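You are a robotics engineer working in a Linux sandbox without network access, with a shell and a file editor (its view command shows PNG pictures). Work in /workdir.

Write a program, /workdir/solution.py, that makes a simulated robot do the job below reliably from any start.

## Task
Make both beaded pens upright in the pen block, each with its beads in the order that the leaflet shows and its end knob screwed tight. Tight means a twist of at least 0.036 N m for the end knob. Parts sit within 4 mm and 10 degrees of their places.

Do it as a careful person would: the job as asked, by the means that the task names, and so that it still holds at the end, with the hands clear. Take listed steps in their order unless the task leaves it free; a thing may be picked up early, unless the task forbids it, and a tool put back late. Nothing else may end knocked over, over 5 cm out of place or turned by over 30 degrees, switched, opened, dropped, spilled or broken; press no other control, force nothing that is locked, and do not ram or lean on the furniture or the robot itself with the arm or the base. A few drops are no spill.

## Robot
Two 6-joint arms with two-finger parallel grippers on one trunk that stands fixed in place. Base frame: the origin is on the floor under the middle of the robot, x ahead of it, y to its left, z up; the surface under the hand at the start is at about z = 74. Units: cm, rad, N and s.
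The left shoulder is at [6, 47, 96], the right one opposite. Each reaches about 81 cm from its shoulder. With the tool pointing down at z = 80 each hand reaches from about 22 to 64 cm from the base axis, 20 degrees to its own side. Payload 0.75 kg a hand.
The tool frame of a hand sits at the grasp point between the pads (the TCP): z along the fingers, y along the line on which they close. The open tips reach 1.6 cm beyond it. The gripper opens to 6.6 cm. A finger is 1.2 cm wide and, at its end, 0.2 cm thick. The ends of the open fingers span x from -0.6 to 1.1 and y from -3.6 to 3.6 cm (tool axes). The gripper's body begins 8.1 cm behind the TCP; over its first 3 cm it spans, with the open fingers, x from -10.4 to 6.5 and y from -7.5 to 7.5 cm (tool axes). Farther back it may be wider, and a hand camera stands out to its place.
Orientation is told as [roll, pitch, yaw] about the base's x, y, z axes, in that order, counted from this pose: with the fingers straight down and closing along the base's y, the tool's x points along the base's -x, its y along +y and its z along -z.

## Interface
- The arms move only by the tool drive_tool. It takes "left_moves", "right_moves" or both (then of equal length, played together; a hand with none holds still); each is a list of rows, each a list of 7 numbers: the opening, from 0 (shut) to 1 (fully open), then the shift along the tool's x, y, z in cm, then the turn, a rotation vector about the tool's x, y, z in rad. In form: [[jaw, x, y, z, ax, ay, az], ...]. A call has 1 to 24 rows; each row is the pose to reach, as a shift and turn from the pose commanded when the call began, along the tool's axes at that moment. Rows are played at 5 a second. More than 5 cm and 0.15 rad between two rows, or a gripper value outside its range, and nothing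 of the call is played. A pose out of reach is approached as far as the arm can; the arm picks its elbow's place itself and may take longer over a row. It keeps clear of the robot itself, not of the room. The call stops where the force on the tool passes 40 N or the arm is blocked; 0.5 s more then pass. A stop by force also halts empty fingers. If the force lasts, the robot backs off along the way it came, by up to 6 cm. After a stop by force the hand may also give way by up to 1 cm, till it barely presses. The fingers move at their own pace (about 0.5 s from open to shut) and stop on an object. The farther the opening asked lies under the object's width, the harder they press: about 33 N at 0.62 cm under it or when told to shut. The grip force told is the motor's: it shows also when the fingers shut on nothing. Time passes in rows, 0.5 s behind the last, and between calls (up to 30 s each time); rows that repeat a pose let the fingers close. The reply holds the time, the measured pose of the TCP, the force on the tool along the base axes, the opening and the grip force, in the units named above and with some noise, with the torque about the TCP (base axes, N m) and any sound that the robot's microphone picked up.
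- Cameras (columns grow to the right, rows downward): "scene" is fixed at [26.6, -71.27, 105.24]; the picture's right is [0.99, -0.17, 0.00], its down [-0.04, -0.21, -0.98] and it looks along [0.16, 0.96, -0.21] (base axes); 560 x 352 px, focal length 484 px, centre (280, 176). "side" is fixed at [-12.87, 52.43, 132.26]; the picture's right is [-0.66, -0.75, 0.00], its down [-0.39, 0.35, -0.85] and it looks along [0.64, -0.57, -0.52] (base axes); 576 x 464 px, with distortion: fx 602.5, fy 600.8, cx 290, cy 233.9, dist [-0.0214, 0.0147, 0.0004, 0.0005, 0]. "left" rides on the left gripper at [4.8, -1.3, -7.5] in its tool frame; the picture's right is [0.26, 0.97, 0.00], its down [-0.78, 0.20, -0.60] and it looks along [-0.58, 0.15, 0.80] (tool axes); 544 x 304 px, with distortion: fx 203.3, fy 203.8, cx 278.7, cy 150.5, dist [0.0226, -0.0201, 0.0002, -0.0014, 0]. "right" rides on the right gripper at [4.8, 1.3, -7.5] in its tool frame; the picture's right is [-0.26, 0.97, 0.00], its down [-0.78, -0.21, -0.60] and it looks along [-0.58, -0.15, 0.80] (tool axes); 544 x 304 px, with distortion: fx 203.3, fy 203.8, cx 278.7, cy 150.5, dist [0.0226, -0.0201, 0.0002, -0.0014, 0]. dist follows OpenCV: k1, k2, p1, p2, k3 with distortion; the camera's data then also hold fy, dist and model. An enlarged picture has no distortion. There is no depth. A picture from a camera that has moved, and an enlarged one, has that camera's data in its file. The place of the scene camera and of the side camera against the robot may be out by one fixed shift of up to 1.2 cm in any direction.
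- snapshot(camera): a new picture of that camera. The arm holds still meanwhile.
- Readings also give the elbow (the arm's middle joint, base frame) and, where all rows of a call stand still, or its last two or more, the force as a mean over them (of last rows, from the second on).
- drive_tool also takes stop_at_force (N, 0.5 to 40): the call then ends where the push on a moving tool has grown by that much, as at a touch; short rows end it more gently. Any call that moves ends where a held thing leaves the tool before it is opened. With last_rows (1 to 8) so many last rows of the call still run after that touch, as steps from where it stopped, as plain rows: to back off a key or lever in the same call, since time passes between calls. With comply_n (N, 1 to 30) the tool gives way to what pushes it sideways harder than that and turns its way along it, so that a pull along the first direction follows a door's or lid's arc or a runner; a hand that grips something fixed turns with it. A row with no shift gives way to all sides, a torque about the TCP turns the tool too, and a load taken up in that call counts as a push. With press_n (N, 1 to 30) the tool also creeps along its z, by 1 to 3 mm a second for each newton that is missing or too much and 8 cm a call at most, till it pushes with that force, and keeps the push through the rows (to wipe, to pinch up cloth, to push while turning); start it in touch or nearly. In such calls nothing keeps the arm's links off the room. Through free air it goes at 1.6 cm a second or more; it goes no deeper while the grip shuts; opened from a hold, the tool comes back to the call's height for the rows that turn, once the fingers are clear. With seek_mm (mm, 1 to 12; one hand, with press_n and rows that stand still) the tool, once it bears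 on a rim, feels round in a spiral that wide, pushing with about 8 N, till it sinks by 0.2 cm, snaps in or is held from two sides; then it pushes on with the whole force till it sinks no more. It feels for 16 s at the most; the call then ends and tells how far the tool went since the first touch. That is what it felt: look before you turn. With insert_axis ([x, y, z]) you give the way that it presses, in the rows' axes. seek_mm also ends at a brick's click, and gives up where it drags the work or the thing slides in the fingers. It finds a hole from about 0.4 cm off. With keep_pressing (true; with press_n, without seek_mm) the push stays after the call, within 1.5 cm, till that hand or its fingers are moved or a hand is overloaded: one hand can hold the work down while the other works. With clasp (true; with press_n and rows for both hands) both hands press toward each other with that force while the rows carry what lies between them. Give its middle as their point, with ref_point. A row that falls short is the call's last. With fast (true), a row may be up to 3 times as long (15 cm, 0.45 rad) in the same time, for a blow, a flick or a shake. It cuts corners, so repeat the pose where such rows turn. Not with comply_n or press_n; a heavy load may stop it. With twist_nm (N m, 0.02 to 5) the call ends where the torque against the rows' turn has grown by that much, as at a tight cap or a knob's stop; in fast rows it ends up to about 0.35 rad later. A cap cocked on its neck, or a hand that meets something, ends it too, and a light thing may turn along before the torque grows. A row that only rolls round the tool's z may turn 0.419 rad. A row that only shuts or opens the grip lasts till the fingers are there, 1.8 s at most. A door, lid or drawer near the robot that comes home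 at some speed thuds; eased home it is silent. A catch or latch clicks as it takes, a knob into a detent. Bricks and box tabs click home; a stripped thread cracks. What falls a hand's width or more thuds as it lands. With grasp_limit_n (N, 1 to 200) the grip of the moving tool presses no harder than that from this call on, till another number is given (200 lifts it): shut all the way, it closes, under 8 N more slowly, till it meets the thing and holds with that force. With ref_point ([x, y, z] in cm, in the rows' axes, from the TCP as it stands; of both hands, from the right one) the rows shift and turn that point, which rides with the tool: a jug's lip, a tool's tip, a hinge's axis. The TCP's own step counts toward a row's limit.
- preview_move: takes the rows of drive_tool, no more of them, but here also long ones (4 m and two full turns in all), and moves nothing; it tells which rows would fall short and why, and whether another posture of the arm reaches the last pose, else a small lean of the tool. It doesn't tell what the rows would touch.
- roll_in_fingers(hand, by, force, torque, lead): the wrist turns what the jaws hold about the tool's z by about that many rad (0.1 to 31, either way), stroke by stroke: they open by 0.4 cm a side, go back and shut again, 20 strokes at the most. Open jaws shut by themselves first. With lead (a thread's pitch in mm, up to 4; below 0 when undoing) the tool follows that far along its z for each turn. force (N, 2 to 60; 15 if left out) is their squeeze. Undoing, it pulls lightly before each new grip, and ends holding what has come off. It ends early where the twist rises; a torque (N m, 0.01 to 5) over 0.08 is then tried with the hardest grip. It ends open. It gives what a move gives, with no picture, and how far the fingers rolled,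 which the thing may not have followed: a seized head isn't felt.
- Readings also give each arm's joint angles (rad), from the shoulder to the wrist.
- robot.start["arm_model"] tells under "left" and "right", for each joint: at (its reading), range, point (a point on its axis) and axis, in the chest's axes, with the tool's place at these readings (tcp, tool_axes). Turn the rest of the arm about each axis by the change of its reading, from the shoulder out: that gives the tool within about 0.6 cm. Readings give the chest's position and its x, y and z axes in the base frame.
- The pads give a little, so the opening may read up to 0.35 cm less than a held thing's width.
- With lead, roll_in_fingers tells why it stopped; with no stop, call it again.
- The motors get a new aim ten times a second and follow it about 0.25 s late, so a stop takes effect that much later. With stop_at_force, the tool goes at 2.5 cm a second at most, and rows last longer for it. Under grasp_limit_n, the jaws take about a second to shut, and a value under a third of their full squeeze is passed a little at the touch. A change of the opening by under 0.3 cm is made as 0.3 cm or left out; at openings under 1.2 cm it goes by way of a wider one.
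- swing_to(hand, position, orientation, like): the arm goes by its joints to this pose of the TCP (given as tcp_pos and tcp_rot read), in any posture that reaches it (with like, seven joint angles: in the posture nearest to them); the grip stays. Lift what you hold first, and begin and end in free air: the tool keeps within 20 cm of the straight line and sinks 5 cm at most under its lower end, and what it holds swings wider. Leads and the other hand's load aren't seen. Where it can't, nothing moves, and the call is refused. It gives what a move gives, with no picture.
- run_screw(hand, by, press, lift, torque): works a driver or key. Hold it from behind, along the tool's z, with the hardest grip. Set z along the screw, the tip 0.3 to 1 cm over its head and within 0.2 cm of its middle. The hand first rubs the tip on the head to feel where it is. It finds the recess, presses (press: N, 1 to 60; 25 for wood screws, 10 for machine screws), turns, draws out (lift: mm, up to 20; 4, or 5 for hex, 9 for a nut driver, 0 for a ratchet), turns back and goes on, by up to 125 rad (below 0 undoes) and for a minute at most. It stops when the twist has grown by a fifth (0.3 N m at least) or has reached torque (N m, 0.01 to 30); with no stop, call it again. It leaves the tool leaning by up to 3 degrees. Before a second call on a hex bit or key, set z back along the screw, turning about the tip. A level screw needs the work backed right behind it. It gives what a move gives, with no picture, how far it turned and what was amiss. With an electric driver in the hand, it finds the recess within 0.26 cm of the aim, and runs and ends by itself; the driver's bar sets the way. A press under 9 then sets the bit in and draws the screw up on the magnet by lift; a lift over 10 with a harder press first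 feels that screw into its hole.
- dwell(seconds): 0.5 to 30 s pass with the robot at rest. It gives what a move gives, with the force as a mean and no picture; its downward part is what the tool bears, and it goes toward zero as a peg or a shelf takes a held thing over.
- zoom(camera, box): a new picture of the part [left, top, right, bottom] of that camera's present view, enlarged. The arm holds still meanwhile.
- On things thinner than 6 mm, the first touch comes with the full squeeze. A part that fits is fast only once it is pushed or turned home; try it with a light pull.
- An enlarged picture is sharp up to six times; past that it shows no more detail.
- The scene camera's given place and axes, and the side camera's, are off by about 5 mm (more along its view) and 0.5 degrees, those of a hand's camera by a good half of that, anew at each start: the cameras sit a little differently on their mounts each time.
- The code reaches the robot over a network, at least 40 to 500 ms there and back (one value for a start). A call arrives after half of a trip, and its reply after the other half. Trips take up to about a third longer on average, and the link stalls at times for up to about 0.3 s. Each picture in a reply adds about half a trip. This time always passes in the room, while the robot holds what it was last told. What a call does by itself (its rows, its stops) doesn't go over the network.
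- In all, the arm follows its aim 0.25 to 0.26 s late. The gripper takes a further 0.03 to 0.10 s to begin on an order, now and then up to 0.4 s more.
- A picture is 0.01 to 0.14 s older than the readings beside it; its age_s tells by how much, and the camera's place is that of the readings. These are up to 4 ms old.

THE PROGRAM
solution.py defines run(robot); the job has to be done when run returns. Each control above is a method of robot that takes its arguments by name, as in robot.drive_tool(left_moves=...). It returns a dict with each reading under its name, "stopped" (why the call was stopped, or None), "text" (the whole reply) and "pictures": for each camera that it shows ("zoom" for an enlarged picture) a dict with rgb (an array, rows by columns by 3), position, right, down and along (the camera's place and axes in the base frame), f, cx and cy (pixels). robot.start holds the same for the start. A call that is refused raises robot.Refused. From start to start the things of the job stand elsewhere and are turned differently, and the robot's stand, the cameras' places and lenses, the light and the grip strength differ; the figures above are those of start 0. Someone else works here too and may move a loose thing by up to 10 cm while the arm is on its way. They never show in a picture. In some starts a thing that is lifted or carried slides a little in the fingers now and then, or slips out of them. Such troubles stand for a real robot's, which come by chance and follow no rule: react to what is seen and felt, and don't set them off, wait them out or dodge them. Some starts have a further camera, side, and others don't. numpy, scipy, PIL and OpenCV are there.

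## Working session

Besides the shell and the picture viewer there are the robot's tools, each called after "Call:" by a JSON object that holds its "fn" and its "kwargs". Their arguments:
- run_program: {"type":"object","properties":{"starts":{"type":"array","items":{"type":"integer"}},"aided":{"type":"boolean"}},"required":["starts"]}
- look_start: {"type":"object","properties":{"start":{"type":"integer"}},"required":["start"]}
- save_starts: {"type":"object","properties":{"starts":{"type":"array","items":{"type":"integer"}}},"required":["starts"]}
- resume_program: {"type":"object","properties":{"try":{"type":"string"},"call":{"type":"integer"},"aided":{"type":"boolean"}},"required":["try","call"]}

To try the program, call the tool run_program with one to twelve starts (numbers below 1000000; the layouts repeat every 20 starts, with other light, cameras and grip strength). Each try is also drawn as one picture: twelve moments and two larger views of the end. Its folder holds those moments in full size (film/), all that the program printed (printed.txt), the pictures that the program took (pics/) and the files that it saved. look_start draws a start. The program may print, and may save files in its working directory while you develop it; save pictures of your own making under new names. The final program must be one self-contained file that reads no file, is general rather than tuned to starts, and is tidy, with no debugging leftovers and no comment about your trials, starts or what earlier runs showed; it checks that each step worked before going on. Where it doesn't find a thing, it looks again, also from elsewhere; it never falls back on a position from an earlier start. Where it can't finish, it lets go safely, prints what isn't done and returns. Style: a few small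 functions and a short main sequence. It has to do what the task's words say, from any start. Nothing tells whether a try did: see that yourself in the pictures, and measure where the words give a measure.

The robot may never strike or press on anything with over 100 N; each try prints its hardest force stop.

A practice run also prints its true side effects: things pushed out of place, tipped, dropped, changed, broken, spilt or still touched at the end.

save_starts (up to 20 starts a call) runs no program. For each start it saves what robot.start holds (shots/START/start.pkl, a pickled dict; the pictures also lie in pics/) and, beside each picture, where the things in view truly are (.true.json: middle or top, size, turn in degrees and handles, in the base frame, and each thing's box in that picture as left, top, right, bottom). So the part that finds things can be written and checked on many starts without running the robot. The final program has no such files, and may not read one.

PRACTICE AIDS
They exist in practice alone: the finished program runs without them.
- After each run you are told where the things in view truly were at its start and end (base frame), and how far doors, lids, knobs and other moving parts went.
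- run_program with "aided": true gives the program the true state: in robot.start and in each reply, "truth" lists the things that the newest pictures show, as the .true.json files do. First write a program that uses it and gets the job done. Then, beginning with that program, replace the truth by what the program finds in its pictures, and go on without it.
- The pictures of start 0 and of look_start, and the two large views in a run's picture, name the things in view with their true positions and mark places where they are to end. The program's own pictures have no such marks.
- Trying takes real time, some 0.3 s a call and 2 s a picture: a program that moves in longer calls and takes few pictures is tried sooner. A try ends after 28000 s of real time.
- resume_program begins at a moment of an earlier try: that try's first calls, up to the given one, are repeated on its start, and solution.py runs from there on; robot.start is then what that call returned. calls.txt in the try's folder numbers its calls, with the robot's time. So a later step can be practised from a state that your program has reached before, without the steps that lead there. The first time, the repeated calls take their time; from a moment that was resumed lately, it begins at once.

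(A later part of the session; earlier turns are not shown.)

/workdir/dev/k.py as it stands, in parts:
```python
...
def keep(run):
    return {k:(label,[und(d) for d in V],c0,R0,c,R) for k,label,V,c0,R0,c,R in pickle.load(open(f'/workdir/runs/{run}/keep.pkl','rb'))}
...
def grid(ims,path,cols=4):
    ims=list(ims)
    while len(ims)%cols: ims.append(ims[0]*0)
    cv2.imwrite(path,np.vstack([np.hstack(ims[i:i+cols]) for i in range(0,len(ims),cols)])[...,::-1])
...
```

```bash
cd /workdir; cat dev/log.py | head -150; cat dev/k.py; ls runs/047_start37 | head -40
```

```text
# ======== development harness (not part of the final program)
import pickle, time, traceback
np.set_printoptions(precision=2,suppress=True,linewidth=200)
class Rec:
    def __init__(s,r,n=0): s.r,s.n,s.start,s.Refused,s.t=r,n,r.start,r.Refused,0
    def __getattr__(s,k):
        f=getattr(s.r,k)
        def g(**kw):
            s.n+=1;r=f(**kw);s.t=r.get('time',s.t)
            for key in r:
                if ('sound' in key or 'heard' in key) and r[key]: P('SOUND',r[key])
            if r.get('stopped'): P('STOP',r['stopped'])
            if 'truth' in r and 'pictures' in r and r['pictures']: TRUTH[:]=r['truth']
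            return r
        return g
TRUTH=[];ROBOT=[None];OUT=open('log.txt','w');SHOWN=[];KEEP=[]
def P(*a): print(f'{ROBOT[0].n:4d}',*a,file=OUT,flush=True)
class Pk(pickle.Pickler):
    def persistent_id(s,o):
        if isinstance(o,Rec): return 'robot'
        if isinstance(o,type) and globals().get(o.__name__) is o and o.__module__==__name__: return 'class '+o.__name__
def save(name,state):
    with open(f'ck_{name}.pkl','wb') as f: Pk(f,2).dump((ROBOT[0].n,state))
def load(robot,path):
    class U(pickle.Unpickler):
        def persistent_load(s,k): return robot if k=='robot' else globals()[k[6:]]
    robot.n,state=U(open(path,'rb')).load();return state
def dump(v): return dict(arm=v.arm.name,q=v.q,jpg=cv2.imencode('.jpg',v.rgb,[1,97])[1],matrix=v.matrix,dist=v.dist,place=v.place,axes=v.axes,f=v.f,width=v.width)
def draw(v,part,c,R):
    im=v.rgb.copy()
    for corners,colour,w,face in part:
        if face and face*R[:,2]@unit(v.place-c)<.15: continue
        for x in outlines(v.project(c+corners@R.T).astype(np.float32)[None])[0][0]: cv2.circle(im,tuple(np.clip(x*16,-1e6,1e6).astype(int).tolist()),20,(0,0,255),-1,cv2.LINE_AA,4)
    return im
LAST=[];RECENT=[]
class Abort(Exception): pass
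def safely(f,*a,**k):
    try: f(*a,**k)
    except Abort: raise
    except Exception as e: P('HOOKERR',repr(e)[:100])
def hook(name,after=None,before=None):
    owner=Arm if hasattr(Arm,name) else Bench if hasattr(Bench,name) else None
    f=getattr(owner,name) if owner else globals()[name]
    def g(*a,**k):
        if before: safely(before,*a,**k)
        r=None
        try:
            r=f(*a,**k);return r
        finally:
            if after: safely(after,r,*a,**k)
    setattr(owner,name,g) if owner else globals().__setitem__(name,g)
def note_fit(r,views,part,c,R,*a):
    if r: LAST.append((views,part,r,c,R))
def shown(label,pose=None,part=None):
    if not LAST: return ''
    views=LAST[-1][0];views,p,(c,R,s),c0,R0=max([l for l in LAST if l[0] is views or l[0][0] is views[0] and len(l[0])==len(views)],key=lambda l:l[2][2]);LAST.clear()
    if pose is not None: c,R=pose[:2]
    p=part or p;S=scores(views,p,c,R);k=len(SHOWN);KEEP.append((k,label,[dump(v) for v in views],c0,R0,c,R))
    for v,x in zip(views,S):
        im=cv2.resize(draw(v,p,c,R),(326,182),interpolation=cv2.INTER_AREA);cv2.putText(im,f'{len(SHOWN)} {label} {x:.2f}',(3,14),0,.45,(255,0,0),1,cv2.LINE_AA);SHOWN.append(im)
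    return f'#{k} {label} {c} moved {c-c0} tilt {np.degrees(np.arccos(np.clip(R[2,2],-1,1))):.0f} sc {S}'
def flush():
    pickle.dump(KEEP,open('keep.pkl','wb'))
    for k in range(0,len(SHOWN),30):
        T=SHOWN[k:k+30]
        while len(T)%5: T.append(T[0]*0)
        cv2.imwrite(f'sheet{k//30}.jpg',np.vstack([np.hstack(T[i:i+5]) for i in range(0,len(T),5)])[...,::-1])
def info(a):
    r=a.reply;n=a.name;p,R=a.pose();return f"{n[0]} {p} lean {np.arccos(np.clip(-R[2,2],-1,1)):.2f} w {a.width} F {np.array(r[n+'_ft_force'])}"
def loose(r,views,name,c):
    s=shown(name,r,BEADS[name]);P(' ',s,'body',scores(views,BEADS[name][:1],*r))
HOLD=[None]
def held(r,arm):
    P(' ',shown('held').split(' [')[0],'hold',arm.hold[0],'was',HOLD[0][0],'turned %.1f'%np.degrees(np.arccos(min(1,arm.hold[1][:,2]@HOLD[0][1][:,2]))),'sc',SHOWNSC(),'w',arm.width)
def SHOWNSC():
    k,l,V,c0,R0,c,R=KEEP[-1];return LASTSC[0]
LASTSC=[0]
hook('fit',lambda r,*a:(note_fit(r,*a),r and LASTSC.__setitem__(0,round(max(l[2][2] for l in LAST[-2:]),2))))
hook('fit_loose',loose)
for _n in ('check_hold','check_pen_hold'): hook(_n,held,lambda arm:(HOLD.__setitem__(0,arm.hold),LAST and P(' ',shown('fit'))))
for _n in ('examine_pen','find_hole','leave_standing','hover_over_rod','inspect'): hook(_n,lambda r,*a,_n=_n:P(' ',shown(_n)))
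hook('grip',lambda r,a,o,*f:o==0 and P('  grip',info(a)))
hook('release',None,lambda a,o:P('  release',a.held,a.carried()[0],info(a)))
STEPS=[]
def sunk(r,a,point,goal,*x,**k):
    near=[s for s in STEPS if -3.5<s[2]<6][-6:]
    P('  sunk',r,a.held,'n',len(STEPS),*(' '.join('%.1f'%x for x in s) +' |' for s in near),*(['end',-a.miss(point,goal)*10,'f %.1f'%a.bearing_down()]));GOAL[0]=None
GOAL=[None]
hook('sink',sunk,lambda a,p,g,*x,**k:(STEPS.clear(),GOAL.__setitem__(0,(p,g))))
hook('nudge',None,lambda a,*x,**k:GOAL[0] and STEPS.append([*-a.miss(*GOAL[0])*10,a.bearing_down()]))
def rel(t,h): return ((t.carried()[0] if t.held else t.pose()[0]+t.pose()[1]@KNOB_PAD)-h.carried()[0])@h.carried()[1]
hook('stays_on',lambda r,t,h:P('  stays',r,t.pose()[0],t.width,h.carried()[0]),lambda t,h:P('  pull',rel(t,h),t.pose()[0],h.carried()[0]))
FILL=[]
hook('filled',lambda r,v,t:FILL.append(round(r,2)))
def seated(r,views,bead):
    bare=LAST.pop()[2][2];P(' ',shown('seat'),r,'bare %.2f'%bare,'filled',FILL);FILL.clear()
hook('is_seated',seated);hook('inspect',lambda r,*a:(P('  filled',FILL,'lean',r),FILL.clear()))
hook('come_over',lambda r,b,a,pen,*x:r and P(' ',shown('whole'),'tip',r[1]+PEN_END*r[2][:,2]))
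hook('look_around',lambda r,b:r and P('  stock',b.block.centre,*(f'{t.name} {t.centre if t.centre is None else t.centre.round(0)}'+' standing'*getattr(t,'standing',0) for t in b.pens+b.loose)))
hook('pick',lambda r,b,a,t,place,*x:P('  picked',t,a.hold and a.hold[0]))
hook('roll',lambda r,a,*x,**k:'twist_nm' in k and P('  roll',r,'q5 %.2f'%a.q[5],rel(a,BENCH[0].holder),'w',a.width,'M',a.reply['left_moment'][2],a.reply['right_moment'][2]))
hook('measure_end',lambda r,h,p,z:P(' ',z>8.3 and LAST.pop()[2][2].round(2),shown('end'),'pen tilt',r[:2,2]))
hook('choose_for_closing',lambda r,*a:r and P('  holder',r[0].name,r[3]))
hook('survey',lambda r,*a:P('survey',r and len(r)))
ABORT=[99];_print=print
def print(*a,**k):
    _print(*a,**k)
    if not k: P('SAID',*a)
def recovering(*a):
    P('RECOVER');ABORT[0]-=1
    if ABORT[0]<0: raise Abort()
hook('recover',None,recovering)
BENCH=[None];STEP=[0];SKIP=[0];UNTIL=[999]
_attempt=attempt
def attempt(step,bench,*things):
    STEP[0]+=1
    if STEP[0]>UNTIL[0]: raise Trouble('until')
    if STEP[0]<SKIP[0]: return
    if step is not bring_forward:
        P(f'== {STEP[0]} t={ROBOT[0].t:.0f}',step.__name__,*things);save(str(STEP[0]),bench)
    try: return _attempt(step,bench,*things)
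    finally:
        if LAST: safely(lambda:P(' ',shown('end')))
_run=run;RESUME=None
def run(robot):
    robot=ROBOT[0]=Rec(robot);made=Bench.__init__
    def init(self,r):
        if RESUME:
            self.__dict__=load(robot,RESUME).__dict__;SKIP[0]=int(RESUME.split('_')[-1][:-4]);STEP[0]=12-len(self.loose)
            for a in self.arms: a.pair=self.arms
        else: made(self,r)
        BENCH[0]=self
    Bench.__init__=init
    try: _run(robot)
    except Exception:
        P(traceback.format_exc());_print(traceback.format_exc()[-150:])
    finally:
        P('END t=%.0f cpu %.0f'%(robot.t,time.process_time()));flush();pass
# helpers to look at keep.pkl
import os;os.environ['PARTS']='core vis map plan act'
exec(open('/workdir/dev/off.py').read())
def und(d):
    v=View.__new__(View);v.__dict__.update(d);v.cache={};v.rgb=cv2.imdecode(d['jpg'],1);return v
def keep(run):
    return {k:(label,[und(d) for d in V],c0,R0,c,R) for k,label,V,c0,R0,c,R in pickle.load(open(f'/workdir/runs/{run}/keep.pkl','rb'))}
def crop(v,im,c,r=1.2,size=400):
    p=v.project(c)[0];h=int(r*v.f/norm(c-v.place));M=np.array([[size/2/h,0,size/2-p[0]*size/2/h],[0,size/2/h,size/2-p[1]*size/2/h]])
    return cv2.warpAffine(im,M,(size,size),flags=cv2.INTER_CUBIC),M
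def show(v,part,c,R,r=1.2,size=400,at=None,label=None):
    im,M=crop(v,v.rgb,c if at is None else at,r,size)
    for corners,colour,w,face in part:
        if face and face*R[:,2]@unit(v.place-c)<.15: continue
        for x in outlines(v.project(c+corners@R.T).astype(np.float32)[None])[0][0]: cv2.circle(im,tuple(np.clip((M@[*x,1])*16,-1e6,1e6).astype(int).tolist()),16,(255,0,255),-1,cv2.LINE_AA,4)
    if label: cv2.putText(im,label,(3,14),0,.45,(255,0,0),1,cv2.LINE_AA)
    return im
def grid(ims,path,cols=4):
    ims=list(ims)
    while len(ims)%cols: ims.append(ims[0]*0)
    cv2.imwrite(path,np.vstack([np.hstack(ims[i:i+cols]) for i in range(0,len(ims),cols)])[...,::-1])
def bench_of(run,step):
    G=globals()
    class U(pickle.Unpickler):
        def persistent_load(s,k): return None if k=='robot' else G[k[6:]]
    return U(open(f'/workdir/runs/{run}/ck_{step}.pkl','rb')).load()[1]
calls.txt
ck_1.pkl
ck_15.pkl
ck_16.pkl
ck_17.pkl
ck_18.pkl
ck_19.pkl
ck_2.pkl
ck_20.pkl
film
film.png
keep.pkl
log.txt
pics
printed.txt
sheet0.jpg
sheet1.jpg
sheet2.jpg
solution.py
```

View /workdir/runs/047_start37/film.png

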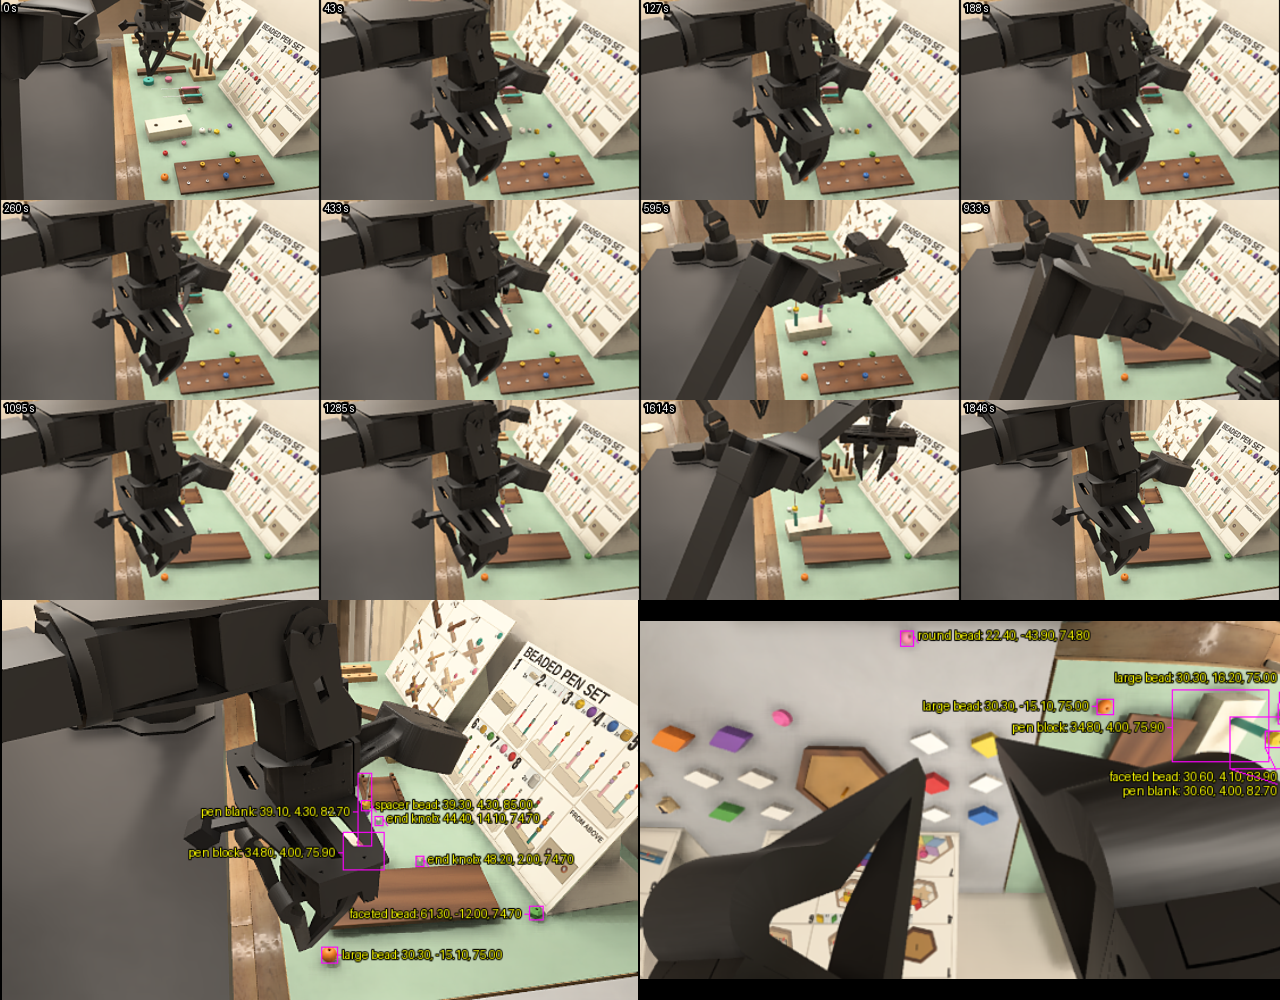

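```bash
cd /workdir; cut -c1-260 runs/047_start37/log.txt | head -130
```

```text
   0 == 1 t=0 g
  50 survey 24
  50   stock [34.8  4.  77.8] pink [45. 27. 76.] teal [44. 21. 76.] purple [56.  3. 75.] green [ 51. -10.  75.] red [32. -6. 75.] blue [ 46. -18.  76.] pink [39. -3. 75.] orange [ 30. -15.  75.] yellow [50.  1. 75.] gold [ 51. -13.  76.] gold [ 41. -13.  76.] 
  50 == 2 t=86 level_with_block
  55   #0 find_hole [38.8   4.26 77.86] moved [ 0.01 -0.04  0.06] tilt 0 sc [0.83 0.81]
  59   #2 white [45.64  1.75 75.02] moved [-0.16 -0.05  0.12] tilt 0 sc [0.9  0.95] body [0.47 0.51]
  66   sunk True None n 4 0.3 -0.3 4.0 -0.7 | -0.4 0.6 1.4 -2.4 | end [-0.57  0.59  0.44] f -0.2
  67   grip l [44.94  1.9  76.13] lean 0.30 w 2.0 F [-6.2  7.8  3.8]
  68   picked white bead [0.35 0.   1.28]
  75   sunk True white bead n 5 0.6 0.0 3.4 -0.8 | 1.1 -1.2 1.5 -1.8 | end [ 0.27  0.33 -0.84] f -2.4
  75   release white bead [30.43 16.03 74.96] l [30.53 15.33 76.08] lean 0.30 w 2.0 F [ 1.4 -2.3  2.4]
  77 == 15 t=173 stand_pen pink pen
  81   #4 examine_pen [44.49 26.76 76.27] moved [-0.21  0.16  0.07] tilt 90 sc [1.03 1.13]
  87   sunk True None n 3 -0.7 0.0 1.8 -0.6 | end [ 0.27 -0.8  -0.44] f -1.5
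  88   grip l [45.78 26.5  76.99] lean 0.29 w 1.06 F [-4.3  3.7  4.5]
  89   picked pink pen [-1.45  0.    0.37]
  93   #6 find_hole [38.78  4.26 77.74] moved [-0.02 -0.   -0.06] tilt 0 sc [0.87 0.93]
  94   #8 held hold [-1.54  0.01  0.4 ] was [-1.45  0.    0.37] turned 0.4 sc 0.94 w 1.06
  96   #9 held hold [-1.55  0.03  0.44] was [-1.54  0.01  0.4 ] turned 0.9 sc 0.83 w 1.06
 108   sunk False pink pen n 11 0.7 0.1 5.8 -1.7 | -0.6 -0.1 1.9 -1.4 | -1.5 0.2 0.2 -0.1 | -1.5 -0.0 -2.7 -1.9 | end [  1.74  -2.88 -11.64] f 6.2
 108 SAID the pink pen does not go into its hole
 108 RECOVER
 113   #10 find_hole [38.81  4.23 77.79] moved [ 0.03 -0.02 -0.01] tilt 0 sc [0.87 0.93]
 114   #12 held hold [-1.6   0.04  0.46] was [-1.55  0.03  0.44] turned 0.5 sc 0.91 w 1.06
 116   #13 held hold [-1.61  0.04  0.51] was [-1.6   0.04  0.46] turned 0.7 sc 0.85 w 1.06
 130   sunk True pink pen n 13 0.4 0.0 5.8 -1.4 | -0.3 0.1 3.0 -0.8 | -0.5 -0.7 2.0 -1.5 | -1.5 0.2 -0.6 -1.9 | -1.3 0.0 -3.5 -0.4 | end [  0.4   -0.23 -30.18] f -1.3
 130   release pink pen [38.87  4.21 82.92] l [39.    5.05 81.47] lean 1.34 w 1.06 F [-6.2  2.4  4.3]
 134   #14 leave_standing [38.83  4.34 82.6 ] moved [-0.04  0.13 -0.15] tilt 3 sc [0.7]
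 184 survey 24
 184   stock [34.85  3.92 77.8 ] pink [39.  4. 83.] standing teal [44. 21. 76.] purple [55.  3. 75.] green [ 51. -10.  75.] red [32. -6. 75.] blue [ 46. -18.  76.] pink [38. -3. 75.] orange [ 30. -15.  75.] yellow [50.  1. 75.] gold [ 51. -13.  76.] gold [ 41.
 184 == 16 t=358 stand_pen teal pen
 189   #15 examine_pen [44.   21.07 76.29] moved [-0.3   0.27  0.09] tilt 90 sc [1.22 1.06]
 196   sunk True None n 4 -0.6 0.3 3.7 -1.8 | 0.2 -0.4 2.3 -1.4 | end [-0.26 -0.06 -0.05] f -0.2
 197   grip l [45.33 20.98 77.12] lean 0.19 w 1.06 F [-4.4  2.6  3.2]
 198   picked teal pen [-1.47  0.    0.56]
 202   #17 find_hole [30.85  3.54 77.74] moved [-0.01 -0.07 -0.06] tilt 0 sc [0.93 0.87]
 203   #19 held hold [-1.57 -0.03  0.61] was [-1.47  0.    0.56] turned 0.9 sc 0.86 w 1.06
 205   #20 held hold [-1.7   0.    0.52] was [-1.57 -0.03  0.61] turned 1.1 sc 0.81 w 1.06
 221   sunk False teal pen n 15 -0.8 0.0 4.1 -1.8 | 0.0 -0.6 1.5 -0.4 | 0.0 -0.4 0.1 0.3 | -0.4 -0.2 -1.8 -0.1 | end [  0.63  -0.9  -27.83] f 6.9
 221   release teal pen [31.01  3.54 83.11] l [31.42  4.29 81.55] lean 1.37 w 1.06 F [-5.9  5.  14.3]
 225   #21 leave_standing [31.    3.81 82.61] moved [-0.01  0.27 -0.14] tilt 2 sc [0.77]
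 225 == 17 t=457 bead_up pink pen 1
 229   #22 purple [55.56  3.16 74.74] moved [-0.    0.    0.01] tilt 0 sc [0.91 0.88] body [0.45 0.41]
 235   sunk True None n 4 0.7 -1.6 5.8 -0.8 | -0.3 -0.1 3.0 -0.3 | end [-0.49 -0.41  0.09] f 0.3
 236   grip l [55.14  3.35 76.04] lean 0.60 w 1.54 F [-9.8  9.5  4.1]
 237   picked purple bead [0.35 0.   1.33]
 244   #24 whole [38.9   4.27 82.72] moved [ 0.02  0.15 -0.03] tilt 1 sc [1.07 0.36] tip [38.8   4.29 90.87]
 245   #26 held hold [ 0.37 -0.    1.35] was [0.35 0.   1.33] turned 0.0 sc 0.37 w 1.5
 245   #27 hover_over_rod [38.81  4.28 90.88] moved [ 0.01 -0.02  0.  ] tilt 0 sc [0.64 0.77]
 253   sunk True purple bead n 7 -0.3 -0.5 5.4 -0.3 | -0.3 -0.1 2.3 -1.1 | 0.2 -0.5 0.5 -1.4 | 0.1 -0.2 -1.6 -1.1 | end [-0.23  0.14 -5.95] f -1.2
 255   release purple bead [38.91  4.31 84.33] l [39.07  4.73 85.66] lean 0.60 w 1.5 F [-6.8  5.   0.6]
 258   #29 seat [38.82  4.25 83.91] moved [-0.08 -0.06  0.09] tilt 1 sc [0.47] True bare 0.26 filled [0.78]
 259 == 18 t=512 bead_up teal pen 1
 263   #30 yellow [50.26  0.85 74.8 ] moved [-0.03  0.05  0.15] tilt 0 sc [1.04 1.04] body [0.6  0.59]
 269   sunk True None n 4 -0.4 0.1 3.4 -0.9 | end [-1.33  1.3  -1.15] f 0.1
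 270   grip l [49.97  1.14 75.99] lean 0.45 w 1.63 F [-2.9  3.2  2.7]
 271   picked yellow bead [0.15 0.   1.25]
 278   #32 whole [30.85  3.5  82.71] moved [-0.04 -0.01 -0.04] tilt 0 sc [1.19 0.89] tip [30.82  3.5  90.86]
 279   #34 held hold [0.14 0.01 1.24] was [0.15 0.   1.25] turned 0.0 sc 0.49 w 1.63
 279   #35 hover_over_rod [30.84  3.5  90.84] moved [ 0.02  0.   -0.02] tilt 0 sc [0.83 0.8 ]
 287   sunk True yellow bead n 7 -0.0 -0.2 2.5 -1.7 | 0.1 -1.5 2.7 -3.0 | -0.6 0.1 1.4 -6.8 | -0.8 -0.6 -3.5 -1.4 | end [ 0.3   0.86 -7.87] f -0.8
 289   release yellow bead [31.03  3.44 84.77] l [30.62  3.36 85.95] lean 0.45 w 1.63 F [-0.1 -2.3  3.9]
 292   #37 seat [30.82  3.5  84.  ] moved [-0.21  0.06  0.18] tilt 0 sc [0.6] True bare 0.17 filled [0.69]
 293 == 19 t=568 bead_up pink pen 2
 298   #38 gold [ 51.28 -13.43  75.84] moved [0.01 0.   0.01] tilt 1 sc [1.08 1.14] body [0.55 0.55]
 303   sunk True None n 3 -1.3 -0.1 3.2 -0.3 | end [-2.15 -1.07 -0.54] f -0.4
 304   grip r [ 51.09 -13.72  77.06] lean 0.45 w 1.34 F [-10.4  -4.2   4. ]
 305   picked gold bead [0.26 0.   1.22]
 313   #40 whole [38.8   4.29 82.75] moved [-0.08  0.17  0.  ] tilt 1 sc [1.31 0.95] tip [38.75  4.24 90.9 ]
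 314   #42 held hold [0.23 0.   1.2 ] was [0.26 0.   1.22] turned 0.0 sc 0.45 w 1.34
 314   #43 hover_over_rod [38.77  4.29 90.88] moved [ 0.02  0.06 -0.02] tilt 0 sc [0.69 0.85]
 323   sunk True gold bead n 8 0.1 -0.5 5.2 -1.9 | -0.1 -1.0 2.0 -0.9 | -0.3 -1.0 -0.4 -0.0 | -0.1 -0.9 -3.2 -0.9 | 1.3 1.5 -3.2 -1.4 | end [-0.26 -0.8  -7.97] f -3.1
 325   release gold bead [38.65  4.25 85.73] r [38.6   3.93 86.92] lean 0.45 w 1.34 F [1.3 3.  4.9]
 328   #45 seat [38.78  4.33 85.09] moved [0.13 0.09 0.04] tilt 1 sc [0.6] True bare 0.24 filled [0.95]
 329 == 20 t=630 bead_up teal pen 2
 333   #46 blue [ 45.98 -18.06  76.12] moved [-0.01 -0.   -0.  ] tilt 0 sc [0.99 1.02] body [0.52 0.55]
 339   sunk True None n 4 -0.9 -0.7 3.7 -0.1 | -0.3 -0.4 1.2 -1.7 | end [0.16 0.03 0.54] f -0.6
 340   grip r [ 46.07 -18.04  77.47] lean 0.30 w 1.47 F [-5.7 -4.3  1.1]
 341   picked blue bead [0.37 0.   1.3 ]
 346 SOUND thud
 346 STOP stopped in row 1 (right hand): the held thing left the tool; the commanded pose is now the measured one
 346   
 346   release blue bead [34.28  3.23 96.34] r [34.48  2.91 97.64] lean 0.56 w 0.0 F [2.4 2.6 1.5]
 352   #48 seat [30.79  3.5  85.17] moved [-0.11 -0.02 -0.16] tilt 0 sc [0.11 0.1 ] False bare 0.27 filled []
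 352 SAID the blue bead is not on its pen
 352 RECOVER
 402 survey 24
 402   stock [34.89  3.82 77.8 ] pink [39.  4. 83.] standing teal [31.  4. 83.] standing green [ 61. -12.  75.] red [ 45. -44.  76.] blue [ 53. -34.  76.] pink [41. 37. 76.] orange [ 30. -15.  75.] gold [ 37. -30.  75.] white [30. 16. 75.] knob [48.  2. 75.] k
 406   #50 blue [ 52.79 -34.01  75.82] moved [0.03 0.06 0.01] tilt 86 sc [0.2 0.2] body [0.2  0.11]
 456 survey 24
 456   stock [34.89  3.82 77.8 ] pink [39.  4. 83.] standing teal [31.  4. 83.] standing green [ 61. -12.  75.] red [ 45. -44.  76.] blue [ 53. -30.  75.] pink [41. 37. 76.] orange [ 30. -15.  75.] gold [ 37. -30.  75.] white [30. 16. 75.] knob [48.  2. 75.] k
 460   #52 blue [ 52.96 -29.99  75.78] moved [-0.01 -0.02  0.03] tilt 80 sc [0.18 0.19] body [0.11 0.16]
 464   #54 blue [ 52.74 -34.32  74.2 ] moved [-0.03  0.   -0.6 ] tilt 0 sc [0.16 0.2 ] body [0.11 0.12]
 468   #56 blue [ 51.75 -31.99  75.73] moved [0.01 0.   0.02] tilt 85 sc [0.17 0.26] body [0.17 0.16]
 472   #58 blue [ 53.96 -32.15  75.92] moved [ 0.    0.01 -0.  ] tilt 0 sc [0.11 0.16] body [0.11 0.16]
 472 SAID the blue bead is not to be found
 472 RECOVER
 523 survey 24
 523   stock [34.89  3.82 77.8 ] pink [39.  4. 83.] standing teal [31.  4. 83.] standing green [ 61. -12.  75.] red [ 45. -44.  76.] blue [ 53. -34.  76.] pink [41. 36. 75.] orange [ 30. -15.  75.] gold [54. 43. 76.] white [30. 16. 75.] knob [48.  2. 75.] knob
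 527   #60 blue [ 52.93 -34.24  75.44] moved [-0.   -0.02  0.02] tilt 0 sc [0.16 0.11] body [0.16 0.11]
 577 survey 24
 577   stock [34.89  3.82 77.8 ] pink [39.  4. 83.] standing teal [31.  4. 83.] standing green [ 61. -12.  75.] red [ 45. -44.  76.] blue [ 53. -34.  76.] pink [41. 37. 76.] orange [ 30. -15.  75.] gold [54. 37. 76.] white [30. 16. 75.] knob [44. 14. 75.] knob
 581   #62 blue [ 52.94 -34.25  75.39] moved [-0.01 -0.01  0.03] tilt 0 sc [0.16 0.11] body [0.17 0.11]
 585   #64 blue [ 53.19 -34.87  74.3 ] moved [ 0.06 -0.15 -0.22] tilt 0 sc [0.15 0.18] body [0.08 0.17]
 589   #66 blue [ 53.18 -29.8   74.03] moved [-0.01 -0.06 -0.33] tilt 0 sc [0.18 0.13] body [0.13 0.1 ]
 593   #68 blue [ 52.   -32.21  74.08] moved [-0.01 -0.02  0.06] tilt 0 sc [0.1  0.21] body [0.1  0.15]
 593 SAID the blue bead is not to be found
 593 RECOVER
 644 survey 24
 644   stock [34.89  3.82 77.8 ] pink [39.  4. 83.] standing teal [31.  4. 83.] standing green [ 61. -12.  75.] red [ 45. -44.  76.] blue [ 53. -34.  76.] pink [41. 37. 76.] orange [ 30. -15.  75.] gold [ 37. -30.  75.] white [30. 16. 75.] knob [48.  2. 75.] k
 648   #70 blue [ 52.8  -34.    75.82] moved [0.04 0.05 0.01] tilt 85 sc [0.2 0.2] body [0.2  0.11]
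 698 survey 24
 698   stock [34.89  3.82 77.8 ] pink [39.  4. 83.] standing teal [31.  4. 83.] standing green [ 61. -12.  75.] red [ 45. -44.  76.] blue [ 53. -34.  76.] pink [41. 37. 76.] orange [ 30. -15.  75.] gold [ 37. -30.  75.] white [30. 16. 75.] knob [48.  2. 75.] k
 702   #72 blue [ 52.79 -34.02  75.84] moved [ 0.04  0.02 -0.05] tilt 85 sc [0.2 0.2] body [0.2  0.11]
 706   #74 blue [ 52.99 -29.94  75.67] moved [-0.   -0.01  0.  ] tilt 0 sc [0.16 0.15] body [0.15 0.15]
 710   #76 blue [ 53.97 -32.15  75.88] moved [ 0.  0. -0.] tilt 0 sc [0.11 0.17] body [0.11 0.17]
 714   #78 blue [ 51.1  -31.69  74.68] moved [-0.53  0.63 -0.45] tilt 0 sc [0.09 0.16] body [0.04 0.16]
 714 SAID the blue bead is not to be found
 714 RECOVER
 765 survey 24
 765   stock [34.89  3.82 77.8 ] pink [39.  4. 83.] standing teal [31.  4. 83.] standing green [ 61. -12.  75.] red [ 45. -44.  76.] blue [ 53. -30.  75.] pink [40. 36. 76.] orange [ 30. -15.  75.] gold [54. 37. 76.] white [30. 16. 75.] knob [48.  2. 75.] knob
 769   #80 blue [ 52.93 -29.99  75.79] moved [-0.01 -0.    0.02] tilt 82 sc [0.19 0.18] body [0.12 0.15]
 819 survey 24
 819   stock [34.89  3.82 77.8 ] pink [39.  4. 83.] standing teal [31.  4. 83.] standing green [ 61. -12.  75.] red [ 45. -44.  76.] blue [ 53. -34.  76.] pink [41. 36. 75.] orange [ 30. -15.  75.] gold [ 37. -30.  75.] white [30. 16. 75.] knob [44. 14. 75.] k
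 823   #82 blue [ 52.8  -34.    75.81] moved [ 0.06  0.03 -0.06] tilt 85 sc [0.2 0.2] body [0.2  0.11]
 827   #84 blue [ 53.49 -29.47  75.3 ] moved [ 0.46  0.42 -0.35] tilt 0 sc [0.17 0.14] body [0.11 0.04]
 831   #86 blue [ 51.76 -31.99  75.79] moved [0.02 0.01 0.04] tilt 0 sc [0.16 0.14] body [0.16 0.14]
 835   #88 blue [ 54.   -32.17  75.89] moved [ 0.02 -0.04 -0.04] tilt 86 sc [0.24 0.17] body [0.11 0.17]
 835 SAID the blue bead is not to be found
 835 SAID Trying again does not help.
```

```bash
cd /workdir; sed -n 330,350p runs/047_start37/calls.txt | cut -c1-300; ls runs/047_start37/film runs/047_start37/pics | head -60; cat > dev/_v.py <<'E'
exec(open('/workdir/dev/k.py').read())
K=keep('047_start37')
ims=[]
for k in (46,38):
    l,V,c0,R0,c,R=K[k]
    for v in V: ims.append(cv2.resize(v.rgb,(640,358)))
grid(ims,'/workdir/v/t.jpg',2)
E
dev/py dev/_v.py
```

```text
330 634.0 s drive_tool
331 634.3 s zoom
332 638.4 s drive_tool
333 638.7 s zoom
334 643.6 s drive_tool
335 645.4 s drive_tool
336 646.6 s drive_tool
337 647.8 s drive_tool
338 649.0 s drive_tool
339 650.2 s drive_tool
340 651.4 s drive_tool
341 653.1 s drive_tool
342 656.0 s drive_tool
343 656.3 s zoom
344 658.2 s drive_tool
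345 658.5 s zoom
346 660.3 s drive_tool
347 661.5 s drive_tool
348 663.6 s drive_tool
349 663.9 s zoom
350 669.6 s drive_tool
runs/047_start37/film:
00_0s.png
01_43s.png
02_127s.png
03_188s.png
04_260s.png
05_433s.png
06_595s.png
07_933s.png
08_1095s.png
09_1285s.png
10_1614s.png
11_1846s.png

runs/047_start37/pics:
000_left.json
000_left.png
000_right.json
000_right.png
000_scene.json
000_scene.png
000_side.json
000_side.png
003_left.json
003_left.png
006_left.json
006_left.png
008_left.json
008_left.png
011_left.json
011_left.png
013_left.json
013_left.png
016_left.json
016_left.png
018_left.json
018_left.png
021_left.json
021_left.png
023_left.json
023_left.png
026_left.json
026_left.png
028_left.json
028_left.png
031_left.json
031_left.png
035_right.json
035_right.png
037_right.json
037_right.png
040_right.json
040_right.png
042_right.json
042_right.png
045_right.json
045_right.png
047_right.json
047_right.png
050_right.json
```

View /workdir/v/t.jpg

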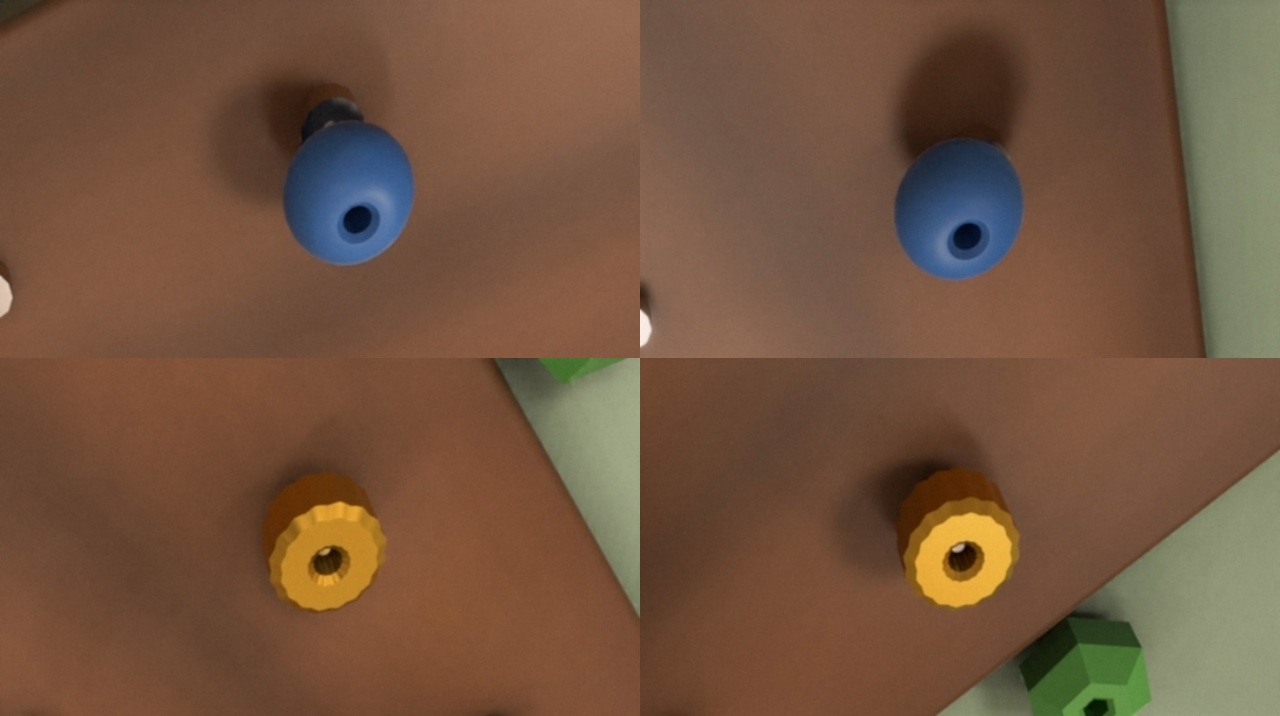

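```bash
cd /workdir; ls runs/047_start37/pics | grep -E '^3[34][0-9]'; cat > dev/_v.py <<'E'
exec(open('/workdir/dev/k.py').read())
import glob
ims=[cv2.resize(cv2.imread(f)[...,::-1],(640,358)) for f in sorted(glob.glob('/workdir/runs/047_start37/pics/34[0-9]*.png'))]
grid(ims,'/workdir/v/t.jpg',2)
E
dev/py dev/_v.py; grep -n "gold" runs/04[567]_*/log.txt | grep -E "picked|held" | head -5; grep -h -A2 "picked gold" runs/04[567]_*/log.txt | head -20
```

```text
331_zoom.json
331_zoom.png
335_zoom.json
335_zoom.png
337_zoom.json
337_zoom.png
347_zoom.json
347_zoom.png
runs/045_start21/log.txt:69: 383   picked gold bead [0.43 0.   1.28]
runs/045_start21/log.txt:148: 693   picked gold bead [0.31 0.   1.22]
runs/045_start23/log.txt:66: 324   picked gold bead [0.36 0.   1.18]
runs/045_start23/log.txt:72: 346   picked gold bead [0.43 0.   1.47]
runs/045_start23/log.txt:143: 628   picked gold bead [0.2 0.  1.1]
 383   picked gold bead [0.43 0.   1.28]
 388   #38 held hold [ 0.39 -0.    1.26] was [0.43 0.   1.28] turned 0.0 sc 1.09 w 1.31
 388   #39 hover_over_rod [49.75  1.63 90.88] moved [0.   0.   0.03] tilt 2 sc [0.66 0.8 ]
--
 693   picked gold bead [0.31 0.   1.22]
 698   #87 held hold [ 0.32 -0.01  1.23] was [0.31 0.   1.22] turned 0.0 sc 1.06 w 1.3
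 698   #88 hover_over_rod [49.89 -6.23 90.86] moved [-0.    0.    0.01] tilt 1 sc [0.64 0.69]
--
 324   picked gold bead [0.36 0.   1.18]
 330   sunk True gold bead n 4 0.2 -0.5 4.9 -0.9 | -0.2 -0.9 1.7 0.1 | end [ 0.03 -0.04  1.09] f -1.5
 330   release gold bead [28.    1.6  74.93] r [28.43  1.06 75.95] lean 0.30 w 1.33 F [-0.6 -1.2  2.5]
--
 346   picked gold bead [0.43 0.   1.47]
 351   #38 held hold [0.38 0.   1.45] was [0.43 0.   1.47] turned 0.0 sc 0.85 w 1.34
 351   #39 hover_over_rod [54.53 18.69 90.88] moved [ 0.   -0.    0.03] tilt 3 sc [0.76 0.46]
--
 628   picked gold bead [0.2 0.  1.1]
 633   #76 held hold [ 0.19 -0.    1.1 ] was [0.2 0.  1.1] turned 0.0 sc 1.09 w 1.29
 633   #77 hover_over_rod [55.13 11.28 90.9 ] moved [ 0.4  -0.46  0.  ] tilt 0 sc [0.76 0.72]
--
```

View /workdir/v/t.jpg

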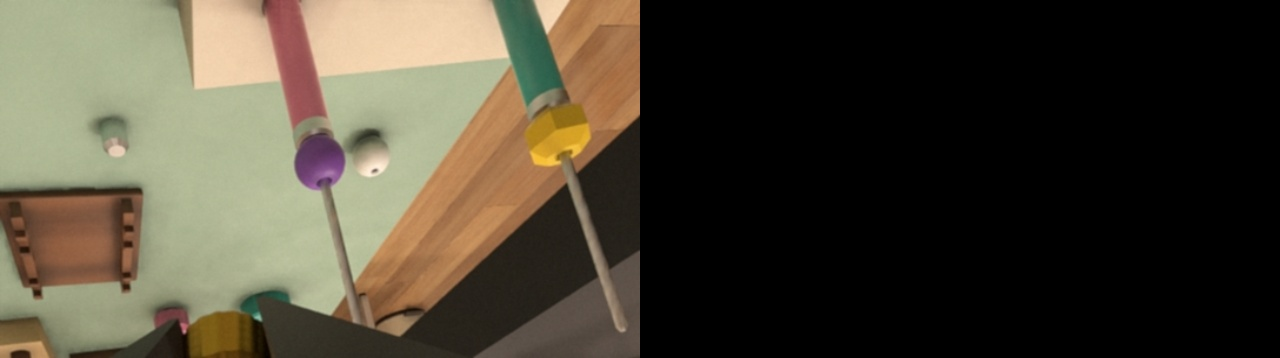

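```bash
cd /workdir; ls runs/047_start37/pics | grep -E '^3[5-9][0-9].*png'; cat > dev/_v.py <<'E'
exec(open('/workdir/dev/k.py').read())
import glob
F=sorted(glob.glob('/workdir/runs/047_start37/pics/3[6-9][0-9]*.png'))[:8]
ims=[]
for f in F:
    im=cv2.resize(cv2.imread(f)[...,::-1],(640,358));cv2.putText(im,f[-14:],(3,14),0,.5,(255,0,0),1);ims.append(im)
grid(ims,'/workdir/v/t.jpg',2)
E
dev/py dev/_v.py
```

```text
350_zoom.png
352_zoom.png
353_zoom.png
354_zoom.png
369_zoom.png
372_zoom.png
374_zoom.png
384_zoom.png
386_zoom.png
391_zoom.png
394_zoom.png
397_left.png
399_left.png
```

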